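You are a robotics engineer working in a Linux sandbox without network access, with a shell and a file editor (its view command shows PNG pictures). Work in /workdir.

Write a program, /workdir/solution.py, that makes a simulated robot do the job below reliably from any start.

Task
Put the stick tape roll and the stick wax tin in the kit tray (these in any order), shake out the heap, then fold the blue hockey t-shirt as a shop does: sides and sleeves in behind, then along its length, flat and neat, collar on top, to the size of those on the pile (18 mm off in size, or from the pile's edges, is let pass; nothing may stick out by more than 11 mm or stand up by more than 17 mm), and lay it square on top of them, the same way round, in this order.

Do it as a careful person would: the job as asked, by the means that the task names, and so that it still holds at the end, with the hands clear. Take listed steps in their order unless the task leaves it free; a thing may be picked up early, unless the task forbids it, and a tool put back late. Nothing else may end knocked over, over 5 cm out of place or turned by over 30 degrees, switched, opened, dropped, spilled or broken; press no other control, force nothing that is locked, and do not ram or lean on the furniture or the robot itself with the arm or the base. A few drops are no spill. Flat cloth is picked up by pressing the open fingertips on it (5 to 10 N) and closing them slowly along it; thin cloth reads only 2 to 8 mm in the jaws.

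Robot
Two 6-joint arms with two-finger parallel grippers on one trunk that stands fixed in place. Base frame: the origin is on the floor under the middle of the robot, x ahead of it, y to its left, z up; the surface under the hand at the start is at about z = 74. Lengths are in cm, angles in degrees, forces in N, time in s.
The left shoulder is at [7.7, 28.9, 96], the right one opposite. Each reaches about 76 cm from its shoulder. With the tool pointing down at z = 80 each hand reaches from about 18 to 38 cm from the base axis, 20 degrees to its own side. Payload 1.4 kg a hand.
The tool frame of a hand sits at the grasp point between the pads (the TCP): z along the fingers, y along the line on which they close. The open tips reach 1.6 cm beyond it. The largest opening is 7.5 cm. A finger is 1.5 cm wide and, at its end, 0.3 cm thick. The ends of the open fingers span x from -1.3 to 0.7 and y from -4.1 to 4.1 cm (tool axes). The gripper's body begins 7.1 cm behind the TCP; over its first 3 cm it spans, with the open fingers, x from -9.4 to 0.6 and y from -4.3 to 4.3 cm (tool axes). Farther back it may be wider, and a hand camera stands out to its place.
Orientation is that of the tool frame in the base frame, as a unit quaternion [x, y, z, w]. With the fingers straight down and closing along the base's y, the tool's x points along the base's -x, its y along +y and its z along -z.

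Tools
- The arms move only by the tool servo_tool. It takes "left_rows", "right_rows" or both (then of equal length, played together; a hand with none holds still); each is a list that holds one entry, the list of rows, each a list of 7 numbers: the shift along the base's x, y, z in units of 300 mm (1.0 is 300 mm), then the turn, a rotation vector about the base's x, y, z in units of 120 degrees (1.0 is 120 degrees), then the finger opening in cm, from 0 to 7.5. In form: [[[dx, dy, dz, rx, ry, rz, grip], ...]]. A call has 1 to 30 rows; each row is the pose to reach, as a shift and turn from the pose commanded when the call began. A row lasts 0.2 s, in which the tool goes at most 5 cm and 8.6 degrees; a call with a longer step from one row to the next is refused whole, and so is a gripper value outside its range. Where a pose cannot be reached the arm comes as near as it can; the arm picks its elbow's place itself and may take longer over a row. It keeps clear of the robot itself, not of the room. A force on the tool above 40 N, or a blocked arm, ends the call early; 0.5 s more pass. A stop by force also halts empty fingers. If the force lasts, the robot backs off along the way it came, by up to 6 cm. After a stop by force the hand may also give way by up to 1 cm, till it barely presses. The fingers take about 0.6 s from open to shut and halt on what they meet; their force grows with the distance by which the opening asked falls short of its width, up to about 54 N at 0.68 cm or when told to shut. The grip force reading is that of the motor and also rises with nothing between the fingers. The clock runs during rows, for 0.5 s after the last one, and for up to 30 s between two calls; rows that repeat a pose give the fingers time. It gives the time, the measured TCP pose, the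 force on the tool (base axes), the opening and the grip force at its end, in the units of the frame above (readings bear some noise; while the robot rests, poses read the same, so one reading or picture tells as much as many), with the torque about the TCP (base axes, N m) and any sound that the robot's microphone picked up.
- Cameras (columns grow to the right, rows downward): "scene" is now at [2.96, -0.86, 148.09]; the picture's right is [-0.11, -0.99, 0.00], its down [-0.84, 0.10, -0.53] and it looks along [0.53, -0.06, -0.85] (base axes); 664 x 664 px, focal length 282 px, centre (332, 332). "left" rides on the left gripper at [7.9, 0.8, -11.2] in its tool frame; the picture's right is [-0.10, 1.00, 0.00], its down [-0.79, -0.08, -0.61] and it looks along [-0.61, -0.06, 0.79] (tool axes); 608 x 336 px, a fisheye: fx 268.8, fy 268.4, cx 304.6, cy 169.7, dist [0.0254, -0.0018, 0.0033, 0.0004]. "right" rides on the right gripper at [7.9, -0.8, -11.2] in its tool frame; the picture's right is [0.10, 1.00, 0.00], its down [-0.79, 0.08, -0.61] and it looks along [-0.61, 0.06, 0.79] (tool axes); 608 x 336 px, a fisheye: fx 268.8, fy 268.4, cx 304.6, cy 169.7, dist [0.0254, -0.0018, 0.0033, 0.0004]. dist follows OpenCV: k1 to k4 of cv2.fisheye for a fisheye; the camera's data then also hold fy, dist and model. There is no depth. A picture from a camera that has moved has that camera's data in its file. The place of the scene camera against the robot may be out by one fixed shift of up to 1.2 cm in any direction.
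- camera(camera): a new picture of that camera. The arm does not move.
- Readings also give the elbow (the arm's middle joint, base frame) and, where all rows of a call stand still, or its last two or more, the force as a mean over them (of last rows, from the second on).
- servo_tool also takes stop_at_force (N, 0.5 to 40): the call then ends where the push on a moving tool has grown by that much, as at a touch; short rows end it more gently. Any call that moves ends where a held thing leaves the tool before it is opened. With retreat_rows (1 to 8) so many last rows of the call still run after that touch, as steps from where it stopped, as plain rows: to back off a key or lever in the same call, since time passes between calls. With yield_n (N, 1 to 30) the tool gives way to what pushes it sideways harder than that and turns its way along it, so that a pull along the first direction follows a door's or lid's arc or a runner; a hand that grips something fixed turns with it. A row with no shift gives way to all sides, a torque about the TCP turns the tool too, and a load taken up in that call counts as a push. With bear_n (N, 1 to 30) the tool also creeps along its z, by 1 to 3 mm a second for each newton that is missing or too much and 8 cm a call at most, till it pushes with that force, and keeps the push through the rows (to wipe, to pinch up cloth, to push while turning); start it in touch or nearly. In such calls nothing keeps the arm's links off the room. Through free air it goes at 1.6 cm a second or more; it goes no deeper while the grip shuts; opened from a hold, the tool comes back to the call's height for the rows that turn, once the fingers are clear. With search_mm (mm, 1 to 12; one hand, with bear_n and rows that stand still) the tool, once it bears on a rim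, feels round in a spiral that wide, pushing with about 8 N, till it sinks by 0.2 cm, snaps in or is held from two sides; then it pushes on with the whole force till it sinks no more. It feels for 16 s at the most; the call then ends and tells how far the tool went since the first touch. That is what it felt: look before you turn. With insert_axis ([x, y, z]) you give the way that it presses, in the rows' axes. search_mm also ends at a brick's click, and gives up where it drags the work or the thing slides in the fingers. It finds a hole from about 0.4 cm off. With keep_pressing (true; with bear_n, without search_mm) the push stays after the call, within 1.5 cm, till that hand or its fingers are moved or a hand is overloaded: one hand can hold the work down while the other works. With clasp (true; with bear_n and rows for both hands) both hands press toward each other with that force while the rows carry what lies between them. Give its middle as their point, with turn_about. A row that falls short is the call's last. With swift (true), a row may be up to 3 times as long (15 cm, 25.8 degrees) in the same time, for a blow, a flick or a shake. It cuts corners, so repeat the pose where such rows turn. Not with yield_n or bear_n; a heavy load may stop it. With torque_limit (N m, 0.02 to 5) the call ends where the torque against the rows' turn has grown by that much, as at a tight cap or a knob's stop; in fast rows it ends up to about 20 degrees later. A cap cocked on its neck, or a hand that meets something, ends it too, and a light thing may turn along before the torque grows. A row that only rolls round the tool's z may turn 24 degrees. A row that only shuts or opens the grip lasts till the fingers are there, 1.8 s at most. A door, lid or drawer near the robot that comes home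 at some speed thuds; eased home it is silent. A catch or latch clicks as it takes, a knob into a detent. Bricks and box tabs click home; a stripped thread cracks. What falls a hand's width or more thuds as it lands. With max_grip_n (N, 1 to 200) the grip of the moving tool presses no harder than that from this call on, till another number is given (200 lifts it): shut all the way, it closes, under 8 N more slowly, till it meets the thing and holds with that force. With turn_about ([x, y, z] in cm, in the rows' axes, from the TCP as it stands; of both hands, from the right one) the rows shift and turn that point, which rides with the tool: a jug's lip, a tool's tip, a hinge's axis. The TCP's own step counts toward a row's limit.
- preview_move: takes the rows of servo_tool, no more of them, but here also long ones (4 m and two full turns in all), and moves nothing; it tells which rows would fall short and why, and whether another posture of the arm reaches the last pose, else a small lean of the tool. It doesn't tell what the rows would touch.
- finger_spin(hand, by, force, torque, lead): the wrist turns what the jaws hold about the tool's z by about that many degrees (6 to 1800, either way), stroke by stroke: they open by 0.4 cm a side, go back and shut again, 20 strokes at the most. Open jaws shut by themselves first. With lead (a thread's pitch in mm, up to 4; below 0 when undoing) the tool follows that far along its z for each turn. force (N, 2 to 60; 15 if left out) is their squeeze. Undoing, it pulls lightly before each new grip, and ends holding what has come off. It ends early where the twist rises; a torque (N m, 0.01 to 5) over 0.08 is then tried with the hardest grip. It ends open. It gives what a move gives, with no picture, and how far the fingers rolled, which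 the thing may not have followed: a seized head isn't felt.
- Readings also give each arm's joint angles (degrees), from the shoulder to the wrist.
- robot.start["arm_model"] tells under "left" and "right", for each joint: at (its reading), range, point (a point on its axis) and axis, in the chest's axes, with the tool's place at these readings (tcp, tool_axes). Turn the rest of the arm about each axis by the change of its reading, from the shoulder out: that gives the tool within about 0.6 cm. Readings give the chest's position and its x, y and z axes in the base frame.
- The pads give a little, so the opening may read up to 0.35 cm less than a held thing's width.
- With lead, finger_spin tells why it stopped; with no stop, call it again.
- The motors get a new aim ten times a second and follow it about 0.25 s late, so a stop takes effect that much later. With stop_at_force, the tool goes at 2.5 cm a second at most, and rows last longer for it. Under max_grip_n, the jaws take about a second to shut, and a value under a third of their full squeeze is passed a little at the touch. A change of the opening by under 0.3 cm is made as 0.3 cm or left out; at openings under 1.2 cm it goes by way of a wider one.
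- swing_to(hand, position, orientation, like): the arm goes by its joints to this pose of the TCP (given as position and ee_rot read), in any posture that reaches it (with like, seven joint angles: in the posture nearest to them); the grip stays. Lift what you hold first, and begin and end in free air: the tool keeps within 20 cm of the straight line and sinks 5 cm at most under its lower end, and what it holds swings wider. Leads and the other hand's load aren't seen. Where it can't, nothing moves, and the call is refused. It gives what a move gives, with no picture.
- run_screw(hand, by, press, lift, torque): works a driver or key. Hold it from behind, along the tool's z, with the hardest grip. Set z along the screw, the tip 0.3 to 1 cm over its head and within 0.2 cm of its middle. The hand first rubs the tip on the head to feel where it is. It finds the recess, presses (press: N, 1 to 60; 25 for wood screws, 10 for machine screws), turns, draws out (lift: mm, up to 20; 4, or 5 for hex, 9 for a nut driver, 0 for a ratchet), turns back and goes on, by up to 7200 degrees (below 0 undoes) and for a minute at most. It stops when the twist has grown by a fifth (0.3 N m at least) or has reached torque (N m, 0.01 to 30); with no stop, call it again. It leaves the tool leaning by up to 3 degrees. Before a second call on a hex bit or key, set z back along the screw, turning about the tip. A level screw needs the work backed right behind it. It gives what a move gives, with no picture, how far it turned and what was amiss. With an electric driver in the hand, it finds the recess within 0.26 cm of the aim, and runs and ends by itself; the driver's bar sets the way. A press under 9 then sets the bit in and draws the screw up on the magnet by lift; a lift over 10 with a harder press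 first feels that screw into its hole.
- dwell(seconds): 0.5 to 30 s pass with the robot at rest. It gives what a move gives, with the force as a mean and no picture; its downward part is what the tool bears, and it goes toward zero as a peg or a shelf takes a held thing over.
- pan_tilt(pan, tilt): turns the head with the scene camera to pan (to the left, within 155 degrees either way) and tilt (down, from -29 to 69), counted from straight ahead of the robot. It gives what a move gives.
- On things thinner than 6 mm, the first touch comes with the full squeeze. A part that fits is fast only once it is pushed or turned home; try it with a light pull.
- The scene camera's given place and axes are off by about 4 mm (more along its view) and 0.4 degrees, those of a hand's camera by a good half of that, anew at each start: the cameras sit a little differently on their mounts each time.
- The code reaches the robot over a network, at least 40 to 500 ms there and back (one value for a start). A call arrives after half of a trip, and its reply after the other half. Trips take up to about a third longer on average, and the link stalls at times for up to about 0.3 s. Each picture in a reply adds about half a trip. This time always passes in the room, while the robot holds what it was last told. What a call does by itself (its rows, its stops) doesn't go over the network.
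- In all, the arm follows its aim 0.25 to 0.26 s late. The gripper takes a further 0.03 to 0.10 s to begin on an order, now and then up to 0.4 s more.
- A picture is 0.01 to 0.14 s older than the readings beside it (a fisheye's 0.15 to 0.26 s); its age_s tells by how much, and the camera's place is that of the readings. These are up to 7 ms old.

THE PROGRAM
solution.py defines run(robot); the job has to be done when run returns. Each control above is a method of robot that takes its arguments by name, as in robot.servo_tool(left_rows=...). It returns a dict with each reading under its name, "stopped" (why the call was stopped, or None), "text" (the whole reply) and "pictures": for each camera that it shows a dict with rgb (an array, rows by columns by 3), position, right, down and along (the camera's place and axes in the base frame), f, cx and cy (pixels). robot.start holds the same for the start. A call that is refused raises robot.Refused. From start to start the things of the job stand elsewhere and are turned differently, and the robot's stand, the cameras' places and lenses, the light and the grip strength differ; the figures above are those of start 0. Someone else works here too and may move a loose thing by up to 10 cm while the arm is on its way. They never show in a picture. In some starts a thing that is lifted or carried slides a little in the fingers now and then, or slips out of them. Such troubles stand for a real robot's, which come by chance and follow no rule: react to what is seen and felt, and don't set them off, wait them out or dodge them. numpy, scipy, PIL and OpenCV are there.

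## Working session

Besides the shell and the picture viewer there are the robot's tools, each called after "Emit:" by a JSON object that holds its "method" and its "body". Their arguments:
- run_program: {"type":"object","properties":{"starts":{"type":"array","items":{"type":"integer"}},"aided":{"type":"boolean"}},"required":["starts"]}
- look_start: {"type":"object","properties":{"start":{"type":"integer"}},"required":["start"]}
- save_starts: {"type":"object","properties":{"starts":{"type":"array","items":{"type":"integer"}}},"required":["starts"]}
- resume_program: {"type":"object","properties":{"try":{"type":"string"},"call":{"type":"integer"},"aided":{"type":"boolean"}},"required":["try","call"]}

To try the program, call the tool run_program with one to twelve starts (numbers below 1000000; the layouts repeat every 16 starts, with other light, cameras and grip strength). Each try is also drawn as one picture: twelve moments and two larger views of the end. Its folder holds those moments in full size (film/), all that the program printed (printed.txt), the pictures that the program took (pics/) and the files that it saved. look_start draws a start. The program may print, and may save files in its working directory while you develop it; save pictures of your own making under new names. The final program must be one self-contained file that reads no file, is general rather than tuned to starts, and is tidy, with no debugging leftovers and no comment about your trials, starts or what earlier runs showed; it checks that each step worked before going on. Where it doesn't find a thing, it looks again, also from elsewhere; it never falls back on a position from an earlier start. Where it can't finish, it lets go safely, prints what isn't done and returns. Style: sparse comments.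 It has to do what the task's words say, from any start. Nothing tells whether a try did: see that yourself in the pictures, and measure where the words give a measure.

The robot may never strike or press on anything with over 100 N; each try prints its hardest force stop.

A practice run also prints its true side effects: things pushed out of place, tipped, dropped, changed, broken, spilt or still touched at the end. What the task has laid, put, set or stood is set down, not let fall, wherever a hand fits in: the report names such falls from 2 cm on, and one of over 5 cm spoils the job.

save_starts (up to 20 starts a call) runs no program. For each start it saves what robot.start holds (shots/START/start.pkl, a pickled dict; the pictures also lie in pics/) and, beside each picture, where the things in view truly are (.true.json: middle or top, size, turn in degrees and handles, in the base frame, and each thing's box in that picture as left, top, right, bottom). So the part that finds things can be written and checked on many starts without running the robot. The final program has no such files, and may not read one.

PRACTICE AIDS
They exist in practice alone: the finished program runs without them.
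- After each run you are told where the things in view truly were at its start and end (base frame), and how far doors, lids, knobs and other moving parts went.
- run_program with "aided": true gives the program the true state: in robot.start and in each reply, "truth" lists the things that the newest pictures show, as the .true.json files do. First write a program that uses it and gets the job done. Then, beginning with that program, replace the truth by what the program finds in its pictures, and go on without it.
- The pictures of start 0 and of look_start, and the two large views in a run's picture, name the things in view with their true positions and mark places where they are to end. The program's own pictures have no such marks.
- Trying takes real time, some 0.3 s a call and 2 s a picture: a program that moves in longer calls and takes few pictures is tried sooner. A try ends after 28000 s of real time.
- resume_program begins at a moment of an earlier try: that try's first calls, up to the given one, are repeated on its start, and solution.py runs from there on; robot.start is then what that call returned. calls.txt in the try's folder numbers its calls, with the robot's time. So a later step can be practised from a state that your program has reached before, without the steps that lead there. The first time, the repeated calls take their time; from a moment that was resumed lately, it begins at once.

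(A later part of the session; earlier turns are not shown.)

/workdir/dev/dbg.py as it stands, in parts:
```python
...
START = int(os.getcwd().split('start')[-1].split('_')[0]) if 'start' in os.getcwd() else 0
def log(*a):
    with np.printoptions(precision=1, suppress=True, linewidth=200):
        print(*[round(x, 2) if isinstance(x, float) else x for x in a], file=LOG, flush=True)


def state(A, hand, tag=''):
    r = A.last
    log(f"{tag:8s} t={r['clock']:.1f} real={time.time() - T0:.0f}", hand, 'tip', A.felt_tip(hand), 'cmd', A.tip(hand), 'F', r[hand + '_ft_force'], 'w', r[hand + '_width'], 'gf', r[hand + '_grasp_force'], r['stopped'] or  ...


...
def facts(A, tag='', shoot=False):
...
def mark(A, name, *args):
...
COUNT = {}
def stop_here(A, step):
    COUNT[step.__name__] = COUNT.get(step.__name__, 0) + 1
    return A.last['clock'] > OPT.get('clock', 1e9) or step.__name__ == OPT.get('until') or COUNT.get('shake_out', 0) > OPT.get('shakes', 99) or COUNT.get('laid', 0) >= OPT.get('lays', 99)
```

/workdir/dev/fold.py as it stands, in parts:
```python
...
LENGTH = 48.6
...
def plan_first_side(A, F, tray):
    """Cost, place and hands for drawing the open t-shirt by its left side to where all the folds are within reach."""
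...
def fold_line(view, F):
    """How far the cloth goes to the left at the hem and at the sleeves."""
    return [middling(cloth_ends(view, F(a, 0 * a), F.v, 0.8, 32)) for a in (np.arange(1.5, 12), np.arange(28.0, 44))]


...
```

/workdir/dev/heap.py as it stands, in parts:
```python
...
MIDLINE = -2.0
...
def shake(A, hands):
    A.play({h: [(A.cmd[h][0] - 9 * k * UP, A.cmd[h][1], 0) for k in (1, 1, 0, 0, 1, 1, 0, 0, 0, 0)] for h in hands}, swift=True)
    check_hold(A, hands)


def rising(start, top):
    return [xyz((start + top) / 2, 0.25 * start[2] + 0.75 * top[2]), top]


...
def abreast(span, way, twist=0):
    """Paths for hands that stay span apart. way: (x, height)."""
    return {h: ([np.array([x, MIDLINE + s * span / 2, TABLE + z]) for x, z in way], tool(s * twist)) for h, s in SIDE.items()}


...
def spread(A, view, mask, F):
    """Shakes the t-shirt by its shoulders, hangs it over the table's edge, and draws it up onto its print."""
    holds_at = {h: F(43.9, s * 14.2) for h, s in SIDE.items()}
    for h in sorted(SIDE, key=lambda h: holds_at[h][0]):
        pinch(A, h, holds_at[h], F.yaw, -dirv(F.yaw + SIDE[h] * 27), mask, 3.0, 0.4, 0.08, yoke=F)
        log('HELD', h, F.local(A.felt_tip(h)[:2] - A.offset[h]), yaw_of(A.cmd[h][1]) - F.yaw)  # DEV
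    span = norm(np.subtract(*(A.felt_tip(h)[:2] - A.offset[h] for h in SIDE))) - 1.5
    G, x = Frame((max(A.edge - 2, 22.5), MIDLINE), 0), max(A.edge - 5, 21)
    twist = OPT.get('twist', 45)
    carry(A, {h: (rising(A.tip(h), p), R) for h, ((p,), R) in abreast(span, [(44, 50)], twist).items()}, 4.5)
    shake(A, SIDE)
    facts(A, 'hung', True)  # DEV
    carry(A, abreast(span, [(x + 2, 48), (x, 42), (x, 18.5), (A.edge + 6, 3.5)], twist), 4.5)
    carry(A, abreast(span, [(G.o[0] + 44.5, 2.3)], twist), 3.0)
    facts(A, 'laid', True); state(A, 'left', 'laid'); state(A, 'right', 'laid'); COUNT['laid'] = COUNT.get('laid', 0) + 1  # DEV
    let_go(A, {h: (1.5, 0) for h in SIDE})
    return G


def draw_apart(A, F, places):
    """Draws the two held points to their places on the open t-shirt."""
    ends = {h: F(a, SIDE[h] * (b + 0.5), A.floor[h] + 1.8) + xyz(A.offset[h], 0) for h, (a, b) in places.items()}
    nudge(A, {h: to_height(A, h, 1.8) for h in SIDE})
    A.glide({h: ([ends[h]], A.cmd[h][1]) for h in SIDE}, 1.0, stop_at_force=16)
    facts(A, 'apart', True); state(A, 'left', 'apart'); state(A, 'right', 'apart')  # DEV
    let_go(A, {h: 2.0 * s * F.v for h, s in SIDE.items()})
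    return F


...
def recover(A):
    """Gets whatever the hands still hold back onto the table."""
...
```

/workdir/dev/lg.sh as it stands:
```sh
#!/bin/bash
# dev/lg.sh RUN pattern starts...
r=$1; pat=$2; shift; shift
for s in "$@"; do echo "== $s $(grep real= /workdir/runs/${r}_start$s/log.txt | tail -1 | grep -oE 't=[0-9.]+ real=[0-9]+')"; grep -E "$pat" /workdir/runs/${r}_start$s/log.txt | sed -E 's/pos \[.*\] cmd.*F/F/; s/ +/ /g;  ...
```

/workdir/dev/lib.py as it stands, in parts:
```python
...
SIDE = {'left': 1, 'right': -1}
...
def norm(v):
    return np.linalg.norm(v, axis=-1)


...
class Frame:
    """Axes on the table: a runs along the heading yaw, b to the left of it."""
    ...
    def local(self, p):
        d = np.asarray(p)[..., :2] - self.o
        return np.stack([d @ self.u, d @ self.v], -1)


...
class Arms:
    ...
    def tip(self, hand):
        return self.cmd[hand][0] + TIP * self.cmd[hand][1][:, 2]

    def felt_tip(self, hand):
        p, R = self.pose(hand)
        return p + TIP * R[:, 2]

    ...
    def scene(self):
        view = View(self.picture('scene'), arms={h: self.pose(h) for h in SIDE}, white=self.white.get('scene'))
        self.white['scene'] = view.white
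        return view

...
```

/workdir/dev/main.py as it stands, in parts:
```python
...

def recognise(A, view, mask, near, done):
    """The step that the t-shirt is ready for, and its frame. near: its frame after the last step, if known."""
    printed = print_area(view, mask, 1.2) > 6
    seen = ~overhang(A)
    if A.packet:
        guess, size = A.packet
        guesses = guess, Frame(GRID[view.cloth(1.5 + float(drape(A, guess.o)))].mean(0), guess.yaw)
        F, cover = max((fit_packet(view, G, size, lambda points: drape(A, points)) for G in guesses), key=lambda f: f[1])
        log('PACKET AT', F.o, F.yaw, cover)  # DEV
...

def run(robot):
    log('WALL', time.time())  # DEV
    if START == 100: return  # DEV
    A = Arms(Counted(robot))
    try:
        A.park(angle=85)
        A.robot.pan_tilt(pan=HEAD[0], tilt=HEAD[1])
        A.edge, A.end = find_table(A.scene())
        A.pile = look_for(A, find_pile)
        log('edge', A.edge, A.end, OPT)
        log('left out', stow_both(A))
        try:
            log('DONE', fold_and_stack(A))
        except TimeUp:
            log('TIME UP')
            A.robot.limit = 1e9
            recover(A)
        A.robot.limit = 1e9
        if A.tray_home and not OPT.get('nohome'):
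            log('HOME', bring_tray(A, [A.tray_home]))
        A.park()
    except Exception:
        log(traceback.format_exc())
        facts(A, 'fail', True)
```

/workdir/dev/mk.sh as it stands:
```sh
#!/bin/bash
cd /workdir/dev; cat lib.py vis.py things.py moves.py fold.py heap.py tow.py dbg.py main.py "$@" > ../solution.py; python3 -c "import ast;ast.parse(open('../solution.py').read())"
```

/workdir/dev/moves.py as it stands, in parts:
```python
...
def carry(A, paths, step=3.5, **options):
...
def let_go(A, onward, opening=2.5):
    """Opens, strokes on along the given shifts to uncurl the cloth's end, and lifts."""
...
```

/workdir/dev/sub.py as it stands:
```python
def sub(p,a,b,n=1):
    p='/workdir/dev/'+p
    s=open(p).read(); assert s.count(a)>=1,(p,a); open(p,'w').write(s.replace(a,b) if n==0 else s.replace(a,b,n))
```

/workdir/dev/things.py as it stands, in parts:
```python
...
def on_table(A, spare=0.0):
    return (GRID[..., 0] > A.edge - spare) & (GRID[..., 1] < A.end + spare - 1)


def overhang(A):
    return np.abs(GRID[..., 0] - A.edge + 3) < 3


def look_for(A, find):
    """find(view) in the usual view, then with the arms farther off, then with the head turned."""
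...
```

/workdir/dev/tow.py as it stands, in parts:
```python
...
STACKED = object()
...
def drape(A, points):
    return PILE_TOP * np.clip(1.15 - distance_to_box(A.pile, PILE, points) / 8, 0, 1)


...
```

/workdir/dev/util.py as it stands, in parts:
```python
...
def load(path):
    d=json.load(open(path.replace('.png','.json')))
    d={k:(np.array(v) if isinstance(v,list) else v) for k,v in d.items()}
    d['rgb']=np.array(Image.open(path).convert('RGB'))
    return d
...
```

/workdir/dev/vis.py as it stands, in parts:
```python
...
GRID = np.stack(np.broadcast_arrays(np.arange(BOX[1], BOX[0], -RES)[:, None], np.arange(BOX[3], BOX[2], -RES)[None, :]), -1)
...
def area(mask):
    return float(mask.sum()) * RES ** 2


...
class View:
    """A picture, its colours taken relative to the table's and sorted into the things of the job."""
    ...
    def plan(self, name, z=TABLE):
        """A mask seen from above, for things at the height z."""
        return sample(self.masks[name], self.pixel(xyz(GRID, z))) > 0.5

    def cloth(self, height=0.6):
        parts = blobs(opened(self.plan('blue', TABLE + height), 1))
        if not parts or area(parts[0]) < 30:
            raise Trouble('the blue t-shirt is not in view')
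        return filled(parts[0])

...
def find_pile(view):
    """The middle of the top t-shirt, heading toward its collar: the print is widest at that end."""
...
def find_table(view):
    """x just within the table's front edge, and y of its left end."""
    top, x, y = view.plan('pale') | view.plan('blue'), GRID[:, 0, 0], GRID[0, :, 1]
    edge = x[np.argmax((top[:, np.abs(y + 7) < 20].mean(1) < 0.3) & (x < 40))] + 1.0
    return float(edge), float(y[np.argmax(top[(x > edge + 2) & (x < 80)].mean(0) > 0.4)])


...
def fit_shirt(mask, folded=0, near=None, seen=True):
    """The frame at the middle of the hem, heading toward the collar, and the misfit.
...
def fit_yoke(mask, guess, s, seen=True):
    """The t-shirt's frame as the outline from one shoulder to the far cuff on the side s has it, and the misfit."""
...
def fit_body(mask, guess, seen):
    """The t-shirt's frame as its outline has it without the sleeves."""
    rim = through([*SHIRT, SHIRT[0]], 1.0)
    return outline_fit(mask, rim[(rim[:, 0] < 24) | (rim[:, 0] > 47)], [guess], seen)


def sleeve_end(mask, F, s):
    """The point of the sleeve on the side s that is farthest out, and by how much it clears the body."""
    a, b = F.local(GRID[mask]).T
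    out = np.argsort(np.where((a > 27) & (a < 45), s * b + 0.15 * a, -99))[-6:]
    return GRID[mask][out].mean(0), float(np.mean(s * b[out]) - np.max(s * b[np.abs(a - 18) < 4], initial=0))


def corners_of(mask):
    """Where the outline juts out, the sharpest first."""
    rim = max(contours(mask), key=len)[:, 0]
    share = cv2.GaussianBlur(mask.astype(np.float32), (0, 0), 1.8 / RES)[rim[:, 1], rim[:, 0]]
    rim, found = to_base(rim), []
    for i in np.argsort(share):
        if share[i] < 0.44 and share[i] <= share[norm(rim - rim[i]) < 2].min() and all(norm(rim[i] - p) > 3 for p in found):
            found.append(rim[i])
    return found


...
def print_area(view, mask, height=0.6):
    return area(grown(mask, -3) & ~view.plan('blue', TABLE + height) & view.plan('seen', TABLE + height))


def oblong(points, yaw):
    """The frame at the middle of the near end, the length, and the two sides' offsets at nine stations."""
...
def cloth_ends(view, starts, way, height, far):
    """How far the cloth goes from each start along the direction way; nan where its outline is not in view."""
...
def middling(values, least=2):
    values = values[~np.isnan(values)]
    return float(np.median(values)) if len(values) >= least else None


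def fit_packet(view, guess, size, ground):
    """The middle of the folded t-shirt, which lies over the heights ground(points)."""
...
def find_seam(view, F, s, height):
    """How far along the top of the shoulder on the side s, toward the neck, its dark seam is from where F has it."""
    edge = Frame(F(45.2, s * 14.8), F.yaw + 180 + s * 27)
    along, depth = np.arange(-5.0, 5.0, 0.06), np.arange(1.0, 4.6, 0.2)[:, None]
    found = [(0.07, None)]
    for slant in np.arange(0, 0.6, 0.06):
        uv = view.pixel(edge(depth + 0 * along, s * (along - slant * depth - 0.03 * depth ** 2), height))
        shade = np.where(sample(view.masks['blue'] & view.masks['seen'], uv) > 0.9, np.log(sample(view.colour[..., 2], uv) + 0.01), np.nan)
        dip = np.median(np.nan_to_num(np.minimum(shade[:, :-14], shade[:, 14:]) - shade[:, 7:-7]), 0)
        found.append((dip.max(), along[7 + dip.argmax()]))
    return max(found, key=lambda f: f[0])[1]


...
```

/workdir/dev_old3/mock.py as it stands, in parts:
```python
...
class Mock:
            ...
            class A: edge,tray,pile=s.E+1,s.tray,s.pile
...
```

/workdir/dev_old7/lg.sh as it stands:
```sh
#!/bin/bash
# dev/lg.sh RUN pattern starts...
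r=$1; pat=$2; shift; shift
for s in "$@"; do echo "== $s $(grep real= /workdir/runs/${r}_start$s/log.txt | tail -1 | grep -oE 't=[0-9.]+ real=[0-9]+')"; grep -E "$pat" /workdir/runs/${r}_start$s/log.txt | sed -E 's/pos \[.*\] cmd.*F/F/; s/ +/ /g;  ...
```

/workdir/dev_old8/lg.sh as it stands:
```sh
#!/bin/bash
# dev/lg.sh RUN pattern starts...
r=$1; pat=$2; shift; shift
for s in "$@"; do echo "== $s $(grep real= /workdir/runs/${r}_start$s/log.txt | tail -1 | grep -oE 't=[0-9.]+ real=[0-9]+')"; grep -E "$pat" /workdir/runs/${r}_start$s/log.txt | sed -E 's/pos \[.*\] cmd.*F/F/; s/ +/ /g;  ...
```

```bash
cd /workdir/dev; python3 - <<'E'
from sub import sub
sub('vis.py','np.arange(-5.0, 5.0, 0.06)','np.arange(-6.0, 6.0, 0.06)')
sub('heap.py','''    span = norm(np.subtract(*(A.felt_tip(h)[:2] - A.offset[h] for h in SIDE))) - 1.5
    G, x = Frame((max(A.edge - 2, 22.5), MIDLINE), 0), max(A.edge - 5, 21)
    twist = OPT.get('twist', 45)
''','''    G, x = Frame((max(A.edge - 2, 22.5), MIDLINE), 0), max(A.edge - 5, 21)
    span, twist = 27.5, 45
    twist = OPT.get('twist', 45)  # DEV
''')
s=open('main.py').read()
i=s.index('def recognise'); j=s.index('def run(')
s=s[:i]+'''LAST_FRESH_START = 900.0


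def folded_step(A, view, mask, near, done):
    """The next step and its frame for a t-shirt that was last at near, if it shows a fold that came out well."""
    printed = print_area(view, mask, 1.2)
    points = GRID[view.cloth(1.2 if printed > 6 else 0.9)]
    along, overhangs = near.local(points)[:, 0], points[:, 0] < A.edge + 1
    cut = overhangs.any() and printed <= 6
    F, length, sides = oblong(points[along > min(along[overhangs].max() + 1, along.max() - 10)] if cut else points, near.yaw)
    widths = np.diff(sides)[:-1]
    log('OBLONG', F.o, F.yaw, length, 'print', printed, '\\n', sides.T, np.diff(sides).T)  # DEV
    if 16.0 < widths.min() and widths.max() < 25:
        if printed > 6 and 20 < length < 27:
            return smooth_collar if printed < 54 and smooth_collar not in done[-2:-1] else measure_packet, F
        if printed <= 6 and (25 if cut else 45) < length < 52:
            return fold_strip, Frame(F(length - LENGTH, 0), F.yaw)
    F, misfit = fit_shirt(mask, 1, near.yaw, ~overhang(A))
    log('FIT', 1, F.o, F.yaw, misfit, fold_line(view, F))  # DEV
    if printed <= 6 and misfit < 1.0 and all(b and 6 < b < 14.8 for b in fold_line(view, F)):
        return fold_second_side, F


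def open_step(A, view, mask, done):
    """The next step and its frame for a t-shirt that lies open on its print, the collar away from the robot."""
    F, misfit = fit_shirt(mask, seen=~overhang(A))
    log('FIT', 0, F.o, F.yaw, misfit)  # DEV
    if print_area(view, mask, 1.2) > 6 or abs(F.yaw) > 30 or misfit > 3.2:
        return None
    if COUNT.get('laid', 0) < OPT.get('relay', 0): return lay_again, F  # DEV
    B, body_misfit = fit_body(mask, F, ~overhang(A))
    sleeves = [sleeve_end(mask, B, s)[1] for s in SIDE.values()]
    hem = sum(middling(cloth_ends(view, B(np.arange(4.0, 10), np.zeros(6)), s * B.v, 0.4, 24)) or 18.2 for s in SIDE.values())
    log('BODY', B.o, B.yaw, body_misfit, 'sleeves', np.array(sleeves), 'hem', hem)  # DEV
    if body_misfit < 1.8 and misfit > 0.45:
        if 1.2 < min(sleeves) < 7.5 and done[-3:].count(tug_sleeves) < 2:
            return tug_sleeves, B
        if min(sleeves) > 6 and hem < OPT.get('hem', 34.5) and tug_hem not in done[-2:]:
            return tug_hem, B
    if misfit < 0.9 and plan_first_side(A, F, None)[0] < 90:
        return fold_first_side, F
    return (lay_again, B) if body_misfit < 1.8 and lay_again not in done[-2:-1] else None


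def next_step(A, view, mask, near, done):
    """The step that the t-shirt is ready for, and its frame. near: its frame after the last step, if known."""
    if A.packet:
        guess, size = A.packet
        guesses = guess, Frame(GRID[view.cloth(1.5 + float(drape(A, guess.o)))].mean(0), guess.yaw)
        F, cover = max((fit_packet(view, G, size, lambda points: drape(A, points)) for G in guesses), key=lambda f: f[1])
        log('PACKET AT', F.o, F.yaw, cover)  # DEV
        A.packet = (F, size) if cover > 0.6 else None
        if A.packet:
            return square_up if norm(F.o - A.pile.o) < 8 else stack, F
    if near is not None and abs(near.yaw) > 20 and done[-1] in (shake_out, lay_again, spread):
        F, misfit = fit_yoke(mask, near, -np.sign(near.yaw), ~overhang(A))
        log('YOKE', F.o, F.yaw, misfit, print_area(view, mask, 1.2))  # DEV
        if misfit < 0.9 and print_area(view, mask, 1.2) <= 6:
            return spread, F
    folding = near is not None and done[-1] not in (shake_out, lay_again, spread, tug_sleeves, tug_hem)
    return folding and folded_step(A, view, mask, near, done) or open_step(A, view, mask, done) or (shake_out, None)


def fold_and_stack(A):
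    """Looks before each step, and starts over by shaking the t-shirt out if a fold has gone wrong."""
    F, failures, done = None, 0, []
    for _ in range(60):
        try:
            view = look_for(A, lambda view: view if area(view.plan('blue') & on_table(A)) > 30 else None)
            if view is None:
                return False
            mask = view.cloth(0.4)
            facts(A, 'look')  # DEV
            step, F = next_step(A, view, mask, F, done) if failures < 3 else (shake_out, None)
            mark(A, step.__name__, F)  # DEV
            if stop_here(A, step): return False  # DEV
            if step in (shake_out, lay_again) and A.last['clock'] > LAST_FRESH_START:
                return False
            done.append(step)
            F, failures = step(A, view, mask, F), 0
            if F is STACKED or done[-4:] == [square_up] * 4:
                return True
        except Trouble as trouble:
            print('Trying again:', trouble)
            log('TROUBLE', trouble)  # DEV
            failures += 1
            recover(A)
    return False


'''+s[j:]
open('main.py','w').write(s)
E
cat > o1.py <<'E'


OPT = dict(real=5400, low=2.5, relay=int(START in (7, 9)), twist=60 if START in (5, 8, 14, 9) else 42)
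E
./mk.sh o1.py; cd ..; (timeout 500 python3 dev/mock.py 7 > /tmp/m7.txt 2>&1 &  timeout 500 python3 dev/mock.py 5 > /tmp/m5.txt 2>&1; wait); tail -15 /tmp/m7.txt /tmp/m5.txt; W=150 dev/lg.sh mock 'MARK|TROUBLE|TAUT|CHOICE|YOKE|HELD|FIT|BODY|END|Error|File|place|seam' 7 5
```

```text
== 7 t=939.8 real=158
FIT 0 [ 26.6 -11.8] -2.0 0.17
MARK lay_again 7
FIT 0 [ 26.6 -11.8] -2.0 0.17
MARK lay_again 23
TAUT 54.8 True 0.35 0.35
CHOICE left [64.5 7.2] back
YOKE [14.5 13.9] -47.5 0.21 0.0
MARK spread 46
 seam None
 seam None
HELD right [ 43.9 -14.2] 0.0
 seam None
 seam None
HELD left [43.2 14.2] 0.0
FIT 0 [18.7 -1.6] 0.0 2.66
BODY [18.7 -0.6] 0.0 1.01 sleeves [-3.1 2.4] hem 36.4
MARK shake_out 67
TAUT 53.0 True 0.35 0.35
CHOICE left [60.5 13.5] back
YOKE [10. 14.5] -40.75 0.21 0.0
MARK spread 106
 seam None
 seam None
HELD right [ 43.9 -14.2] -0.0
 seam None
 seam None
HELD left [43.3 14.2] -0.0
FIT 0 [20.1 -1.8] -1.5 2.33
BODY [20.1 -1.7] -1.5 0.81 sleeves [-1.6 1.9] hem 23.8
MARK lay_again 127
TAUT 43.0 True 0.35 0.35
TAUT 44.71 True 0.35 0.35
CHOICE right [ 45.4 -24.7] corner
TAUT 48.38 True 0.35 0.35
CHOICE right [ 38.8 -30.5] diagonal
TAUT 51.2 True 0.35 0.35
CHOICE right [59.2 -0.2] corner
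TAUT 54.8 True 0.35 0.35
CHOICE right [63.8 6.5] print
TAUT 56.6 True 0.35 0.35
CHOICE left [61.8 6.8] back
YOKE [11.3 12.9] -46.25 0.21 0.0
MARK spread 276
 seam None
 seam None
HELD right [ 43.8 -14.2] 0.0
 seam None
 seam None
HELD left [43.2 14.2] -0.0
FIT 0 [18.6 -2. ] 0.0 2.3
BODY [18.8 -1.1] -0.25 0.75 sleeves [-2.2 2.3] hem 36.4
MARK shake_out 297
TAUT 54.81 True 0.35 0.35
CHOICE left [62.6 10.7] back
YOKE [12.2 14.4] -44.5 0.2 0.0
MARK spread 336
 seam None
 seam None
HELD right [ 43.8 -14.2] 0.0
 seam None
 seam None
HELD left [43.2 14.2] 0.0
FIT 0 [19.7 -0.9] -4.0 2.01
BODY [19.7 -0.2] -4.0 0.89 sleeves [-0.1 5.2] hem 36.4
MARK lay_again 357
TAUT 51.21 True 0.35 0.35
CHOICE left [61.2 12.9] back
YOKE [11.4 16.3] -43.75 0.22 0.0
MARK spread 380
 seam None
 seam None
HELD right [ 43.9 -14.2] 0.0
 seam None
 seam None
HELD left [43.3 14.2] 0.0
FIT 0 [19.3 -2.9] -2.0 2.38
BODY [19.1 -2.7] -2.0 1.06 sleeves [-0.8 3.9] hem 36.1
MARK shake_out 401
TAUT 53.0 True 0.35 0.35
CHOICE left [63.5 5.4] back
YOKE [14.9 16.5] -54.0 0.22 0.0
MARK spread 440
 seam None
 seam None
HELD right [ 43.9 -14.2] 0.0
 seam None
 seam None
HELD left [43.2 14.2] 0.0
FIT 0 [20.3 -1.8] -2.25 2.36
BODY [20.3 -1.8] -2.25 0.95 sleeves [-0.4 1.6] hem 36.4
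MARK lay_again 461
TAUT 39.41 True 0.35 0.35
TAUT 46.21 True 0.35 0.35
CHOICE right [ 55.8 -30.1] diagonal
TAUT 56.6 True 0.35 0.35
CHOICE right [ 63.4 -12.4] back
YOKE [ 12.7 -18.1] 45.75 0.2 0.0
MARK spread 520
 seam None
 seam None
HELD left [43.8 14.2] 0.0
 seam None
 seam None
HELD right [ 43.3 -14.2] -0.0
FIT 0 [19.8 -0.3] -0.5 2.16
BODY [18.8 -3.3] -0.5 1.23 sleeves [5.1 2.6] hem 36.4
MARK tug_sleeves 541
FIT 0 [19.8 -1.8] -0.5 1.78
BODY [18.7 -2.7] -0.5 1.48 sleeves [6.2 7.8] hem 36.4
MARK tug_sleeves 559
FIT 0 [19.8 -1.6] -0.75 1.8
MARK shake_out 577
== 5 t=945.2 real=161
FIT 0 [ 41.3 -49.1] 76.5 12.35
MARK shake_out 7
FIT 0 [ 41.3 -49.1] 76.5 12.35
MARK shake_out 23
TROUBLE no corner has come out
FIT 0 [28.7 -9.9] -60.0 13.39
MARK shake_out 37
TROUBLE no corner has come out
FIT 0 [ 28.7 -13.5] -60.0 14.93
MARK shake_out 52
TAUT 48.9 True 0.35 0.35
CHOICE right [62.4 -4.8] corner
TAUT 53.0 True 0.35 0.35
CHOICE right [65.9 9. ] print
TAUT 55.99 True 0.35 0.35
CHOICE left [64. 9.3] back
YOKE [13.8 14.9] -46.5 0.22 0.81
MARK spread 152
 seam None
 seam None
HELD right [ 43.9 -14.2] 0.0
 seam None
 seam None
HELD left [43.2 14.2] 0.0
FIT 0 [23.9 -0.7] 0.0 2.3
BODY [24.1 -0.2] -0.5 0.66 sleeves [-1.4 2.4] hem 36.05
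MARK lay_again 173
TAUT 42.1 True 0.35 0.35
TAUT 46.66 True 0.35 0.35
CHOICE right [ 58.3 -28.8] diagonal
TAUT 56.6 True 0.35 0.35
CHOICE right [ 66.1 -11. ] back
YOKE [ 16.2 -18.3] 48.25 0.22 0.0
MARK spread 232
 seam None
 seam None
HELD left [43.8 14.1] 0.0
 seam None
 seam None
HELD right [ 43.2 -14.2] 0.0
FIT 0 [26. -3.] 2.75 2.54
BODY [26. -1.3] -3.75 0.8 sleeves [ 0.8 -1.5] hem 24.15
MARK shake_out 253
TAUT 54.8 True 0.35 0.35
CHOICE right [66.1 -7.9] back
YOKE [ 17. -18.4] 53.0 0.21 0.0
MARK spread 292
 seam None
 seam None
HELD left [43.8 14.2] 0.0
 seam None
 seam None
HELD right [ 43.2 -14.2] 0.0
FIT 0 [24.7 -4.6] 3.0 2.25
BODY [24.4 -4.2] -2.0 0.58 sleeves [ 2. -1.5] hem 34.5
MARK lay_again 313
TAUT 49.4 True 0.35 0.35
CHOICE left [49.7 30.1] diagonal
TAUT 49.99 True 0.35 0.35
CHOICE left [52.5 27.5] diagonal
TAUT 56.0 True 0.35 0.35
CHOICE right [ 68. -11.5] back
YOKE [ 18.1 -17.9] 47.5 0.2 0.0
MARK spread 370
 seam None
 seam None
HELD left [44. 14.2] 0.0
 seam None
 seam None
HELD right [ 43.2 -14.2] 0.0
FIT 0 [24.9 -4.2] 2.0 2.09
BODY [24.6 -4.1] 1.0 0.72 sleeves [ 4. -1.] hem 17.85
MARK shake_out 391
TAUT 56.6 True 0.35 0.35
CHOICE right [ 66.3 -12.4] back
YOKE [ 16.6 -17.1] 45.75 0.22 0.0
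MARK spread 430
 seam None
 seam None
HELD left [43.9 14.2] 0.0
 seam None
 seam None
HELD right [ 43.2 -14.2] 0.0
FIT 0 [25.6 -4.2] 4.0 1.93
BODY [25.8 -3.5] 1.75 0.55 sleeves [ 2.1 -0.7] hem 36.35
MARK lay_again 451
TAUT 43.81 True 0.35 0.35
CHOICE left [67.3 -9.9] corner
TAUT 54.25 True 0.35 0.35
CHOICE left [ 65.5 -11.5] print
TAUT 51.2 True 0.35 0.35
CHOICE right [ 62.1 -14.8] back
YOKE [ 12.2 -17.9] 42.75 0.22 0.0
MARK spread 536
 seam None
 seam None
HELD left [44.1 14.3] 0.0
 seam None
 seam None
HELD right [ 43.3 -14.2] 0.0
FIT 0 [25. -1.2] -4.0 1.88
BODY [24.1 -2.9] -0.5 0.92 sleeves [ 4.2 -0.5] hem 36.4
MARK shake_out 557tail: option used in invalid context -- 1
```

```bash
cd /workdir; tail -n 5 /tmp/m7.txt; tail -n 5 /tmp/m5.txt; W=170 dev/lg.sh 027 'HELD|WAY' 11 39 57 9; RES=0.19 BOX="(18,80,-32,28)" python3 dev/show.py 6 runs/027_start{11,39,57,9,25,43}/tags/*laid_scene.png runs/027_start9/tags/02[23]*look_scene.png
```

```text
start 7 time 944 real 157
Trying again: no corner has come out
Trying again: no corner has come out
start 5 time 952 real 159
== 11 t=211.5 real=1714
HELD right [ 40.5 -16.7] 0.0
HELD left [41.7 15.8] -1.06
WAY (2.5, 0, 1, 0) span 30.93
WAY (14, 5, 5, 0) span 30.93
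== 39 t=208.8 real=1630
HELD right [ 41.9 -17.3] -0.0
HELD left [43.1 17.4] -0.0
WAY (14, 0, 6, 0) span 33.31
WAY (2.5, 0, 1, 40) span 33.31
WAY (14, 0, 6, 40) span 33.31
== 57 t=217.1 real=1748
HELD left [41.8 16.4] 0.0
HELD right [ 41.1 -16.8] 0.0
WAY (7, 0, 0, 0) span 31.69
WAY (14, 0, 6, 40) span 31.69
== 9 t=212.8 real=1792
HELD left [44.5 13.5] 0.0
HELD right [ 45.3 -14.5] 0.0
WAY (14, 0, 6, 0) span 26.53
WAY (2.5, 0, 1, 40) span 26.53
WAY (2.5, 0, 1, 0) span 26.53Traceback (most recent call last):
  File "/workdir/dev/show.py", line 12, in <module>
    p=load(f)
  File "/workdir/dev/util.py", line 4, in load
    d=json.load(open(path.replace('.png','.json')))
                ~~~~^^^^^^^^^^^^^^^^^^^^^^^^^^^^^^
FileNotFoundError: [Errno 2] No such file or directory: 'runs/027_start9/tags/02[23]*look_scene.json'
```

View /workdir/v/a.png

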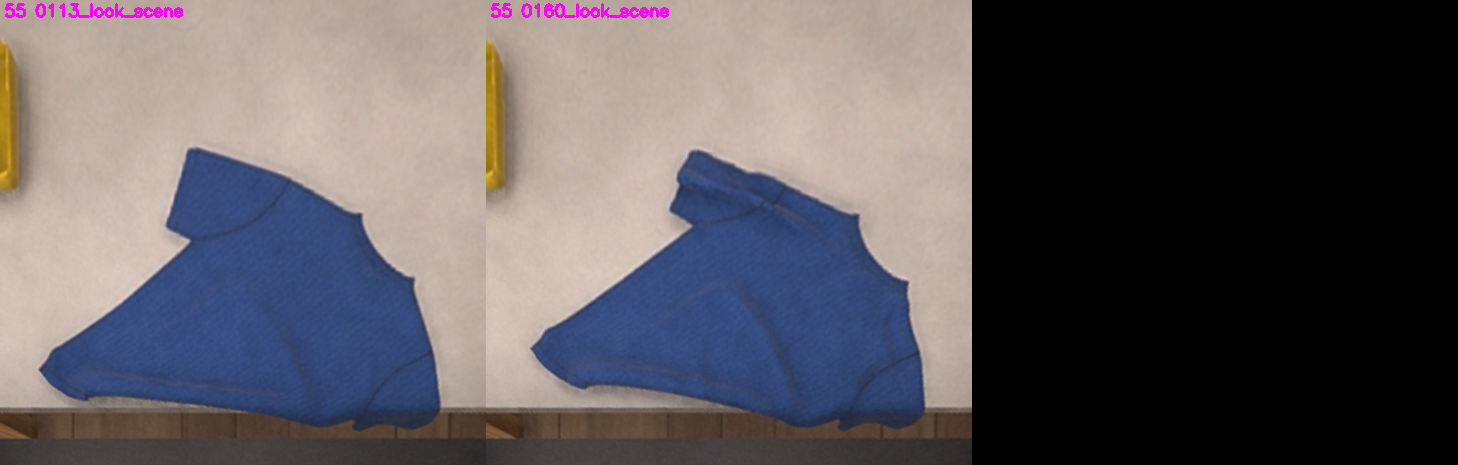

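```bash
cd /workdir; RES=0.19 BOX="(18,80,-32,28)" python3 dev/show.py 5 runs/027_start{11,39,57,9,25,43}/tags/*laid_scene.png
```

```text
(no output)
```

View /workdir/v/a.png

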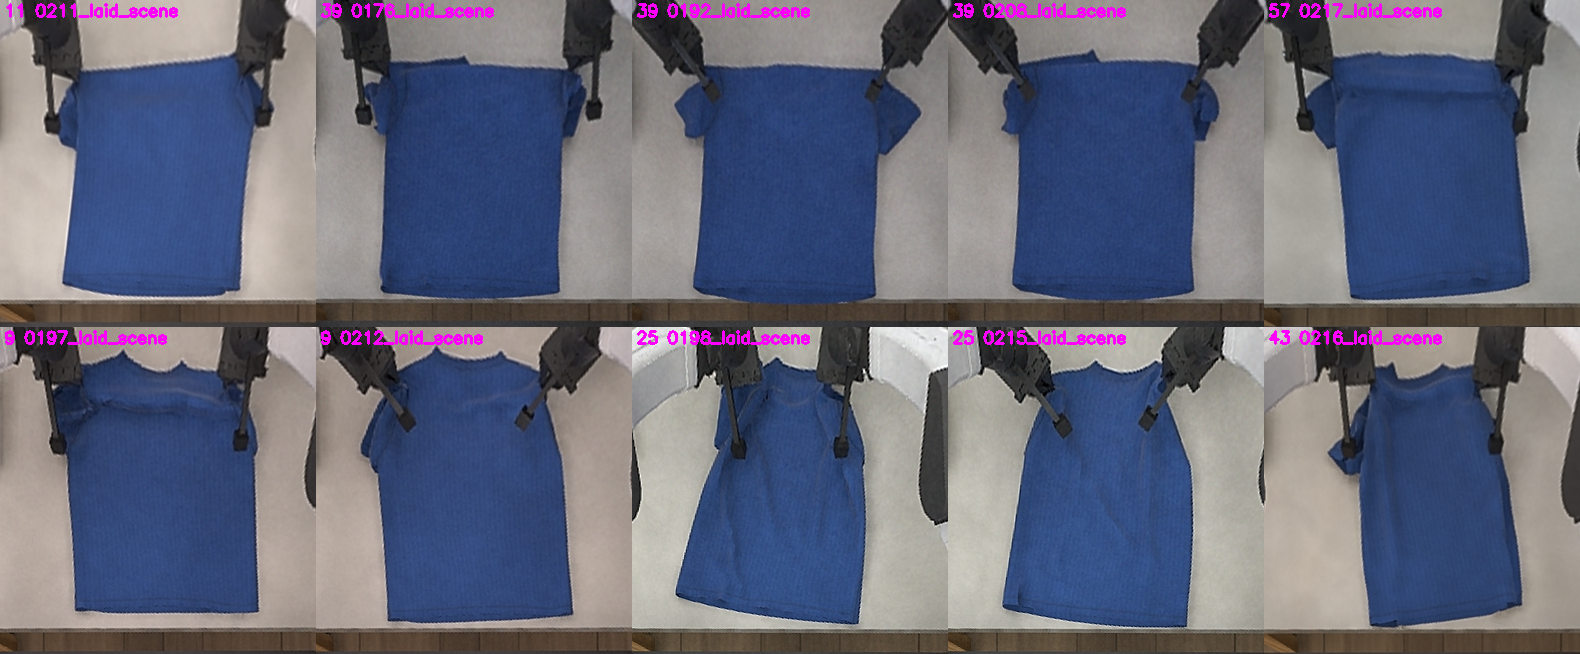

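```bash
cd /workdir/dev; python3 - <<'E'
from sub import sub
s=open('heap.py').read()
i=s.index('    span, twist = 27.5, 45'); j=s.index('def draw_apart')
s=s[:i]+'''    span, end = 28.2, G.o[0] + 44.5
    for twist in (42, 70):
        carry(A, {h: (rising(A.tip(h), p), R) for h, ((p,), R) in abreast(span, [(44, 50)], twist).items()}, 4.5)
        shake(A, SIDE)
        facts(A, 'hung', True)  # DEV
        carry(A, abreast(span, [(x + 2, 48), (x, 42), (x, 18.5), (A.edge + 6, 3.5)], twist), 4.5)
        carry(A, abreast(span, [(end, 2.3)], 42), 3.0)
        mask = A.scene().cloth(0.4)
        G = fit_body(mask, G, ~overhang(A))[0]
        shown = min(sleeve_end(mask, G, s)[1] for s in SIDE.values())
        facts(A, 'laid'); state(A, 'left', 'laid'); state(A, 'right', 'laid'); log('LAID', twist, G.o, G.yaw, [sleeve_end(mask, G, s)[1] for s in SIDE.values()])  # DEV
        if shown > 2.0:
            break
    COUNT['laid'] = COUNT.get('laid', 0) + 1  # DEV
    if shown > 3.0:
        carry(A, abreast(span, [(end, 6.5), (end - 1.5, 2.3), (end, 2.1)], 42), 1.5)
        facts(A, 'hopped', True)  # DEV
    let_go(A, {h: (1.5, 0) for h in SIDE})
    return G


'''+s[j:]
open('heap.py','w').write(s)
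sub('heap.py','F(43.9, s * 14.2)','F(43.8, s * 14.6)')
sub('main.py',"""    return (lay_again, B) if body_misfit < 1.8 and lay_again not in done[-2:-1] else None""","""    return (lay_again, B) if body_misfit < 1.8 else None""")
sub('main.py',"""    log('BODY', B.o, B.yaw, body_misfit, 'sleeves', np.array(sleeves), 'hem', hem)  # DEV
    if body_misfit < 1.8 and misfit > 0.45:""","""    collar = middling(cloth_ends(view, F(np.full(7, 42.0), np.arange(-6.0, 7, 2)), F.u, 0.4, 14)) or 7.0
    log('BODY', B.o, B.yaw, body_misfit, 'sleeves', np.array(sleeves), 'hem', hem, 'collar', collar)  # DEV
    if body_misfit < 1.8 and misfit > 0.45 and collar > OPT.get('collar', 4.6):""")
sub('main.py',"if misfit < 0.9 and plan_first_side","if misfit < 0.9 and collar > 4.6 and plan_first_side")
E
cat > o1.py <<'E'


OPT = dict(real=5400, low=2.5, relay=int(START in (7, 9)), collar=0)
E
./mk.sh o1.py; cd ..; cat > /tmp/s3.py <<'E'
import sys,re,os
os.environ['MODS']='lib vis things moves fold heap tow dbg main'
exec(open('/workdir/dev/all.py').read())
from util import *
OPT={}
log=lambda *a: print('   ',*[round(x,2) if isinstance(x,float) else x for x in a])
class A: pass
for f in sys.argv[1:]:
    pic=load(f); view=View(pic); A.edge,A.end=find_table(view); A.pile=find_pile(view); A.tray=None
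    print(f); r=open_step(A,view,view.cloth(0.4),[]); print('   ->',r and r[0].__name__)
E
python3 /tmp/s3.py $(for s in 59 9 39 11 57 27 25 23 41; do ls runs/027_start$s/tags/*look_scene.png | tail -1; done) runs/027_start{7,9,11}/tags/005*look_scene.png; python3 dev/show.py 5 $(for s in 59 9 39 11 57 27 25 23 41; do ls runs/027_start$s/tags/*look_scene.png | tail -1; done)
```

```text
runs/027_start59/tags/0192_look_scene.png
    FIT 0 [20.8 -3.5] 4.0 2.51
    BODY [20.4 -3.2] 3.0 0.88 sleeves [-0.   0.7] hem 33.75 collar 6.7
   -> lay_again
runs/027_start9/tags/0157_look_scene.png
    FIT 0 [30.  24.8] -70.0 3.47
   -> None
runs/027_start39/tags/0215_look_scene.png
    FIT 0 [20.9 -1.2] -2.0 1.86
    BODY [19.7 -1.4] -5.5 0.8 sleeves [5.1 2.4] hem 33.35 collar 5.5
   -> tug_sleeves
runs/027_start11/tags/0135_look_scene.png
    FIT 0 [ 34.2 -33.4] 90.0 3.97
   -> None
runs/027_start57/tags/0165_look_scene.png
    FIT 0 [19.  20.8] -54.25 3.82
   -> None
runs/027_start27/tags/0135_look_scene.png
    FIT 0 [22.4 22.4] -60.0 3.87
   -> None
runs/027_start25/tags/0152_look_scene.png
    FIT 0 [ 23.  -27.2] 63.75 3.83
   -> None
runs/027_start23/tags/0223_look_scene.png
    FIT 0 [20.8 -3.7] 4.5 1.26
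    BODY [18.1 -2.9] -2.5 0.6 sleeves [10.1  0.5] hem 34.5 collar 5.0
   -> lay_again
runs/027_start41/tags/0208_look_scene.png
    FIT 0 [21.4 -3.1] 2.75 1.76
    BODY [20.5 -3.1] 2.75 0.76 sleeves [3.8 2.6] hem 34.45 collar 4.9
   -> tug_sleeves
runs/027_start7/tags/0056_look_scene.png
    FIT 0 [ 26.8 -11.5] -2.5 0.21
    BODY [ 26.7 -11.5] -2.5 0.1 sleeves [9.3 9.6] hem 36.5 collar 7.0
   -> fold_first_side
runs/027_start9/tags/0051_look_scene.png
    FIT 0 [ 26.  -15.1] -3.5 0.21
    BODY [ 25.9 -15. ] -3.75 0.09 sleeves [9.5 9.5] hem 36.45 collar 6.8
   -> fold_first_side
runs/027_start11/tags/0058_look_scene.png
    FIT 0 [ 25.3 -21.1] -2.0 0.25
    BODY [ 25.3 -21.1] -2.0 0.25 sleeves [9.2 9.3] hem 36.2 collar 6.4
   -> fold_first_side
```

```bash
cd /workdir/dev; python3 - <<'E'
from sub import sub
sub('main.py',"""    collar = middling(cloth_ends(view, F(np.full(7, 42.0), np.arange(-6.0, 7, 2)), F.u, 0.4, 14)) or 7.0
""","""    collar = collar_rise(mask, B)
""")
sub('main.py',"collar > OPT.get('collar', 4.6)","collar > OPT.get('collar', 1.6)")
sub('main.py',"collar > 4.6","collar > 1.6")
sub('vis.py','''def corners_of(mask):''','''def collar_rise(mask, F):
    """How far the collar stands out beyond the shoulders: next to nothing if the yoke is tucked under."""
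    a, b = F.local(GRID[mask]).T
    return float(np.mean([np.max(a[np.abs(b - 6 * s) < 2.5], initial=0) - np.max(a[np.abs(b - 14 * s) < 0.5], initial=0) for s in (1, -1)]))


def corners_of(mask):''')
E
./mk.sh o1.py; cd ..; F=$(for s in 59 39 23 41 7 43; do ls runs/027_start$s/tags/*look_scene.png | tail -1; done); python3 /tmp/s3.py $F runs/027_start{7,9}/tags/005*look_scene.png runs/027_start59/tags/0153_laid_scene.png; python3 dev/show.py 6 $F
```

```text
runs/027_start59/tags/0192_look_scene.png
    FIT 0 [20.8 -3.5] 4.0 2.51
    BODY [20.4 -3.2] 3.0 0.88 sleeves [-0.   0.7] hem 33.75 collar 2.37
   -> lay_again
runs/027_start39/tags/0215_look_scene.png
    FIT 0 [20.9 -1.2] -2.0 1.86
    BODY [19.7 -1.4] -5.5 0.8 sleeves [5.1 2.4] hem 33.35 collar 1.85
   -> tug_sleeves
runs/027_start23/tags/0223_look_scene.png
    FIT 0 [20.8 -3.7] 4.5 1.26
    BODY [18.1 -2.9] -2.5 0.6 sleeves [10.1  0.5] hem 34.5 collar 0.28
   -> lay_again
runs/027_start41/tags/0208_look_scene.png
    FIT 0 [21.4 -3.1] 2.75 1.76
    BODY [20.5 -3.1] 2.75 0.76 sleeves [3.8 2.6] hem 34.45 collar 2.03
   -> tug_sleeves
runs/027_start7/tags/0205_look_scene.png
    FIT 0 [22.6 -2.1] 4.0 3.68
   -> None
runs/027_start43/tags/0165_look_scene.png
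    FIT 0 [30.  21.7] -70.0 3.67
   -> None
runs/027_start7/tags/0056_look_scene.png
    FIT 0 [ 26.8 -11.5] -2.5 0.21
    BODY [ 26.7 -11.5] -2.5 0.1 sleeves [9.3 9.6] hem 36.5 collar 3.38
   -> fold_first_side
runs/027_start9/tags/0051_look_scene.png
    FIT 0 [ 26.  -15.1] -3.5 0.21
    BODY [ 25.9 -15. ] -3.75 0.09 sleeves [9.5 9.5] hem 36.45 collar 3.63
   -> fold_first_side
runs/027_start59/tags/0153_laid_scene.png
    FIT 0 [20.7 -4.7] 5.25 1.8
    BODY [20.1 -3. ] 1.0 1.0 sleeves [6.6 5. ] hem 33.45 collar 2.84
   -> tug_sleeves
```

```bash
cd /workdir; sed -i 's/START in (7, 9)/START in (7, 71, 73)/' dev/o1.py; cp dev/o1.py /tmp/o1.py; echo "OPT['clock']=330" >> /tmp/o1.py; dev/mk.sh /tmp/o1.py; (timeout 500 python3 dev/mock.py 7 > /tmp/m7.txt 2>&1 &  timeout 500 python3 dev/mock.py 2 > /tmp/m5.txt 2>&1; wait); tail -n 8 /tmp/m7.txt; tail -n 8 /tmp/m5.txt; W=150 dev/lg.sh mock 'MARK|TROUBLE|LAID|FIT|BODY|END|Error|File|place|DONE' 7 2; dev/mk.sh o1.py; tail -3 solution.py
```

```text
start 7 time 509 real 90
  t=92 right row 6/7 margin -1.3 p [23.9 -2.2 75.9] q [ 48.  44. 100.  45.  98.  42.] dq 4
start 2 time 399 real 63
== 7 t=504.4 real=90
FIT 0 [ 26.6 -11.8] -2.0 0.17
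MARK lay_again 7
FIT 0 [ 26.6 -11.8] -2.0 0.17
MARK lay_again 23
MARK spread 46
LAID 42 [18.7 -2.1] 0.0 [-0.87, 2.29]
LAID 70 [18.8 -0.7] -0.5 [-0.25, 2.06]
FIT 0 [19.3 -1.3] 1.0 2.0
BODY [19.3 -1.2] 1.0 0.8 sleeves [-0.7 2.4] hem 36.4 collar 1.54
MARK lay_again 73
MARK spread 179
LAID 42 [19.8 2.4] -3.5 [-2.82, 21.62]
LAID 70 [19.8 3.2] -3.5 [-3.50, 22.67]
FIT 0 [ 61.2 -20.8] 118.75 6.43
MARK shake_out 206
MARK spread 307
DONE False
== 2 t=394.8 real=63
FIT 0 [ 22.3 -17.4] 0.0 0.16
BODY [ 22.4 -17.4] 0.0 0.08 sleeves [8. 7.9] hem 36.8 collar 4.12
MARK fold_first_side 12
place [23.3 -1. ] -2.0 ('left', 'right') 37.85 without the tray 22.58
FIT 1 [ 22.3 -17.4] 0.0 0.15 [18.50, 24.00]
FIT 0 [ 22.3 -17.4] 0.0 0.16
BODY [ 22.4 -17.4] 0.0 0.08 sleeves [8. 7.9] hem 36.8 collar 4.12
MARK fold_first_side 28
place [21.3 0.5] 3.0 ('right', 'left') 22.58 without the tray 22.58
FIT 1 [20.6 -0.5] 3.5 0.24 [7.10, 9.80]
MARK fold_second_side 54
place 2 [20.6 -0.5] [20.6 -0.5]
MARK fold_strip 78
MARK fold_strip 85
MARK smooth_collar 110
MARK smooth_collar 117
MARK measure_packet 124
FIT 1 [ 17.2 -84.4] 51.55 4.72 [None, -0.29]
FIT 0 [ 13. -63.4] 0.0 5.3
MARK shake_out 145
MARK spread 186
LAID 42 [29.1 -2.5] -1.25 [3.99, 0.35]
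LAID 70 [29.4 -2.3] 2.75 [2.78, 1.42]
FIT 0 [24.9 -3. ] 4.0 3.64
MARK shake_out 213
MARK spread 252
DONE False


OPT = dict(real=5400, low=2.5, relay=int(START in (7, 71, 73)), collar=0)
```

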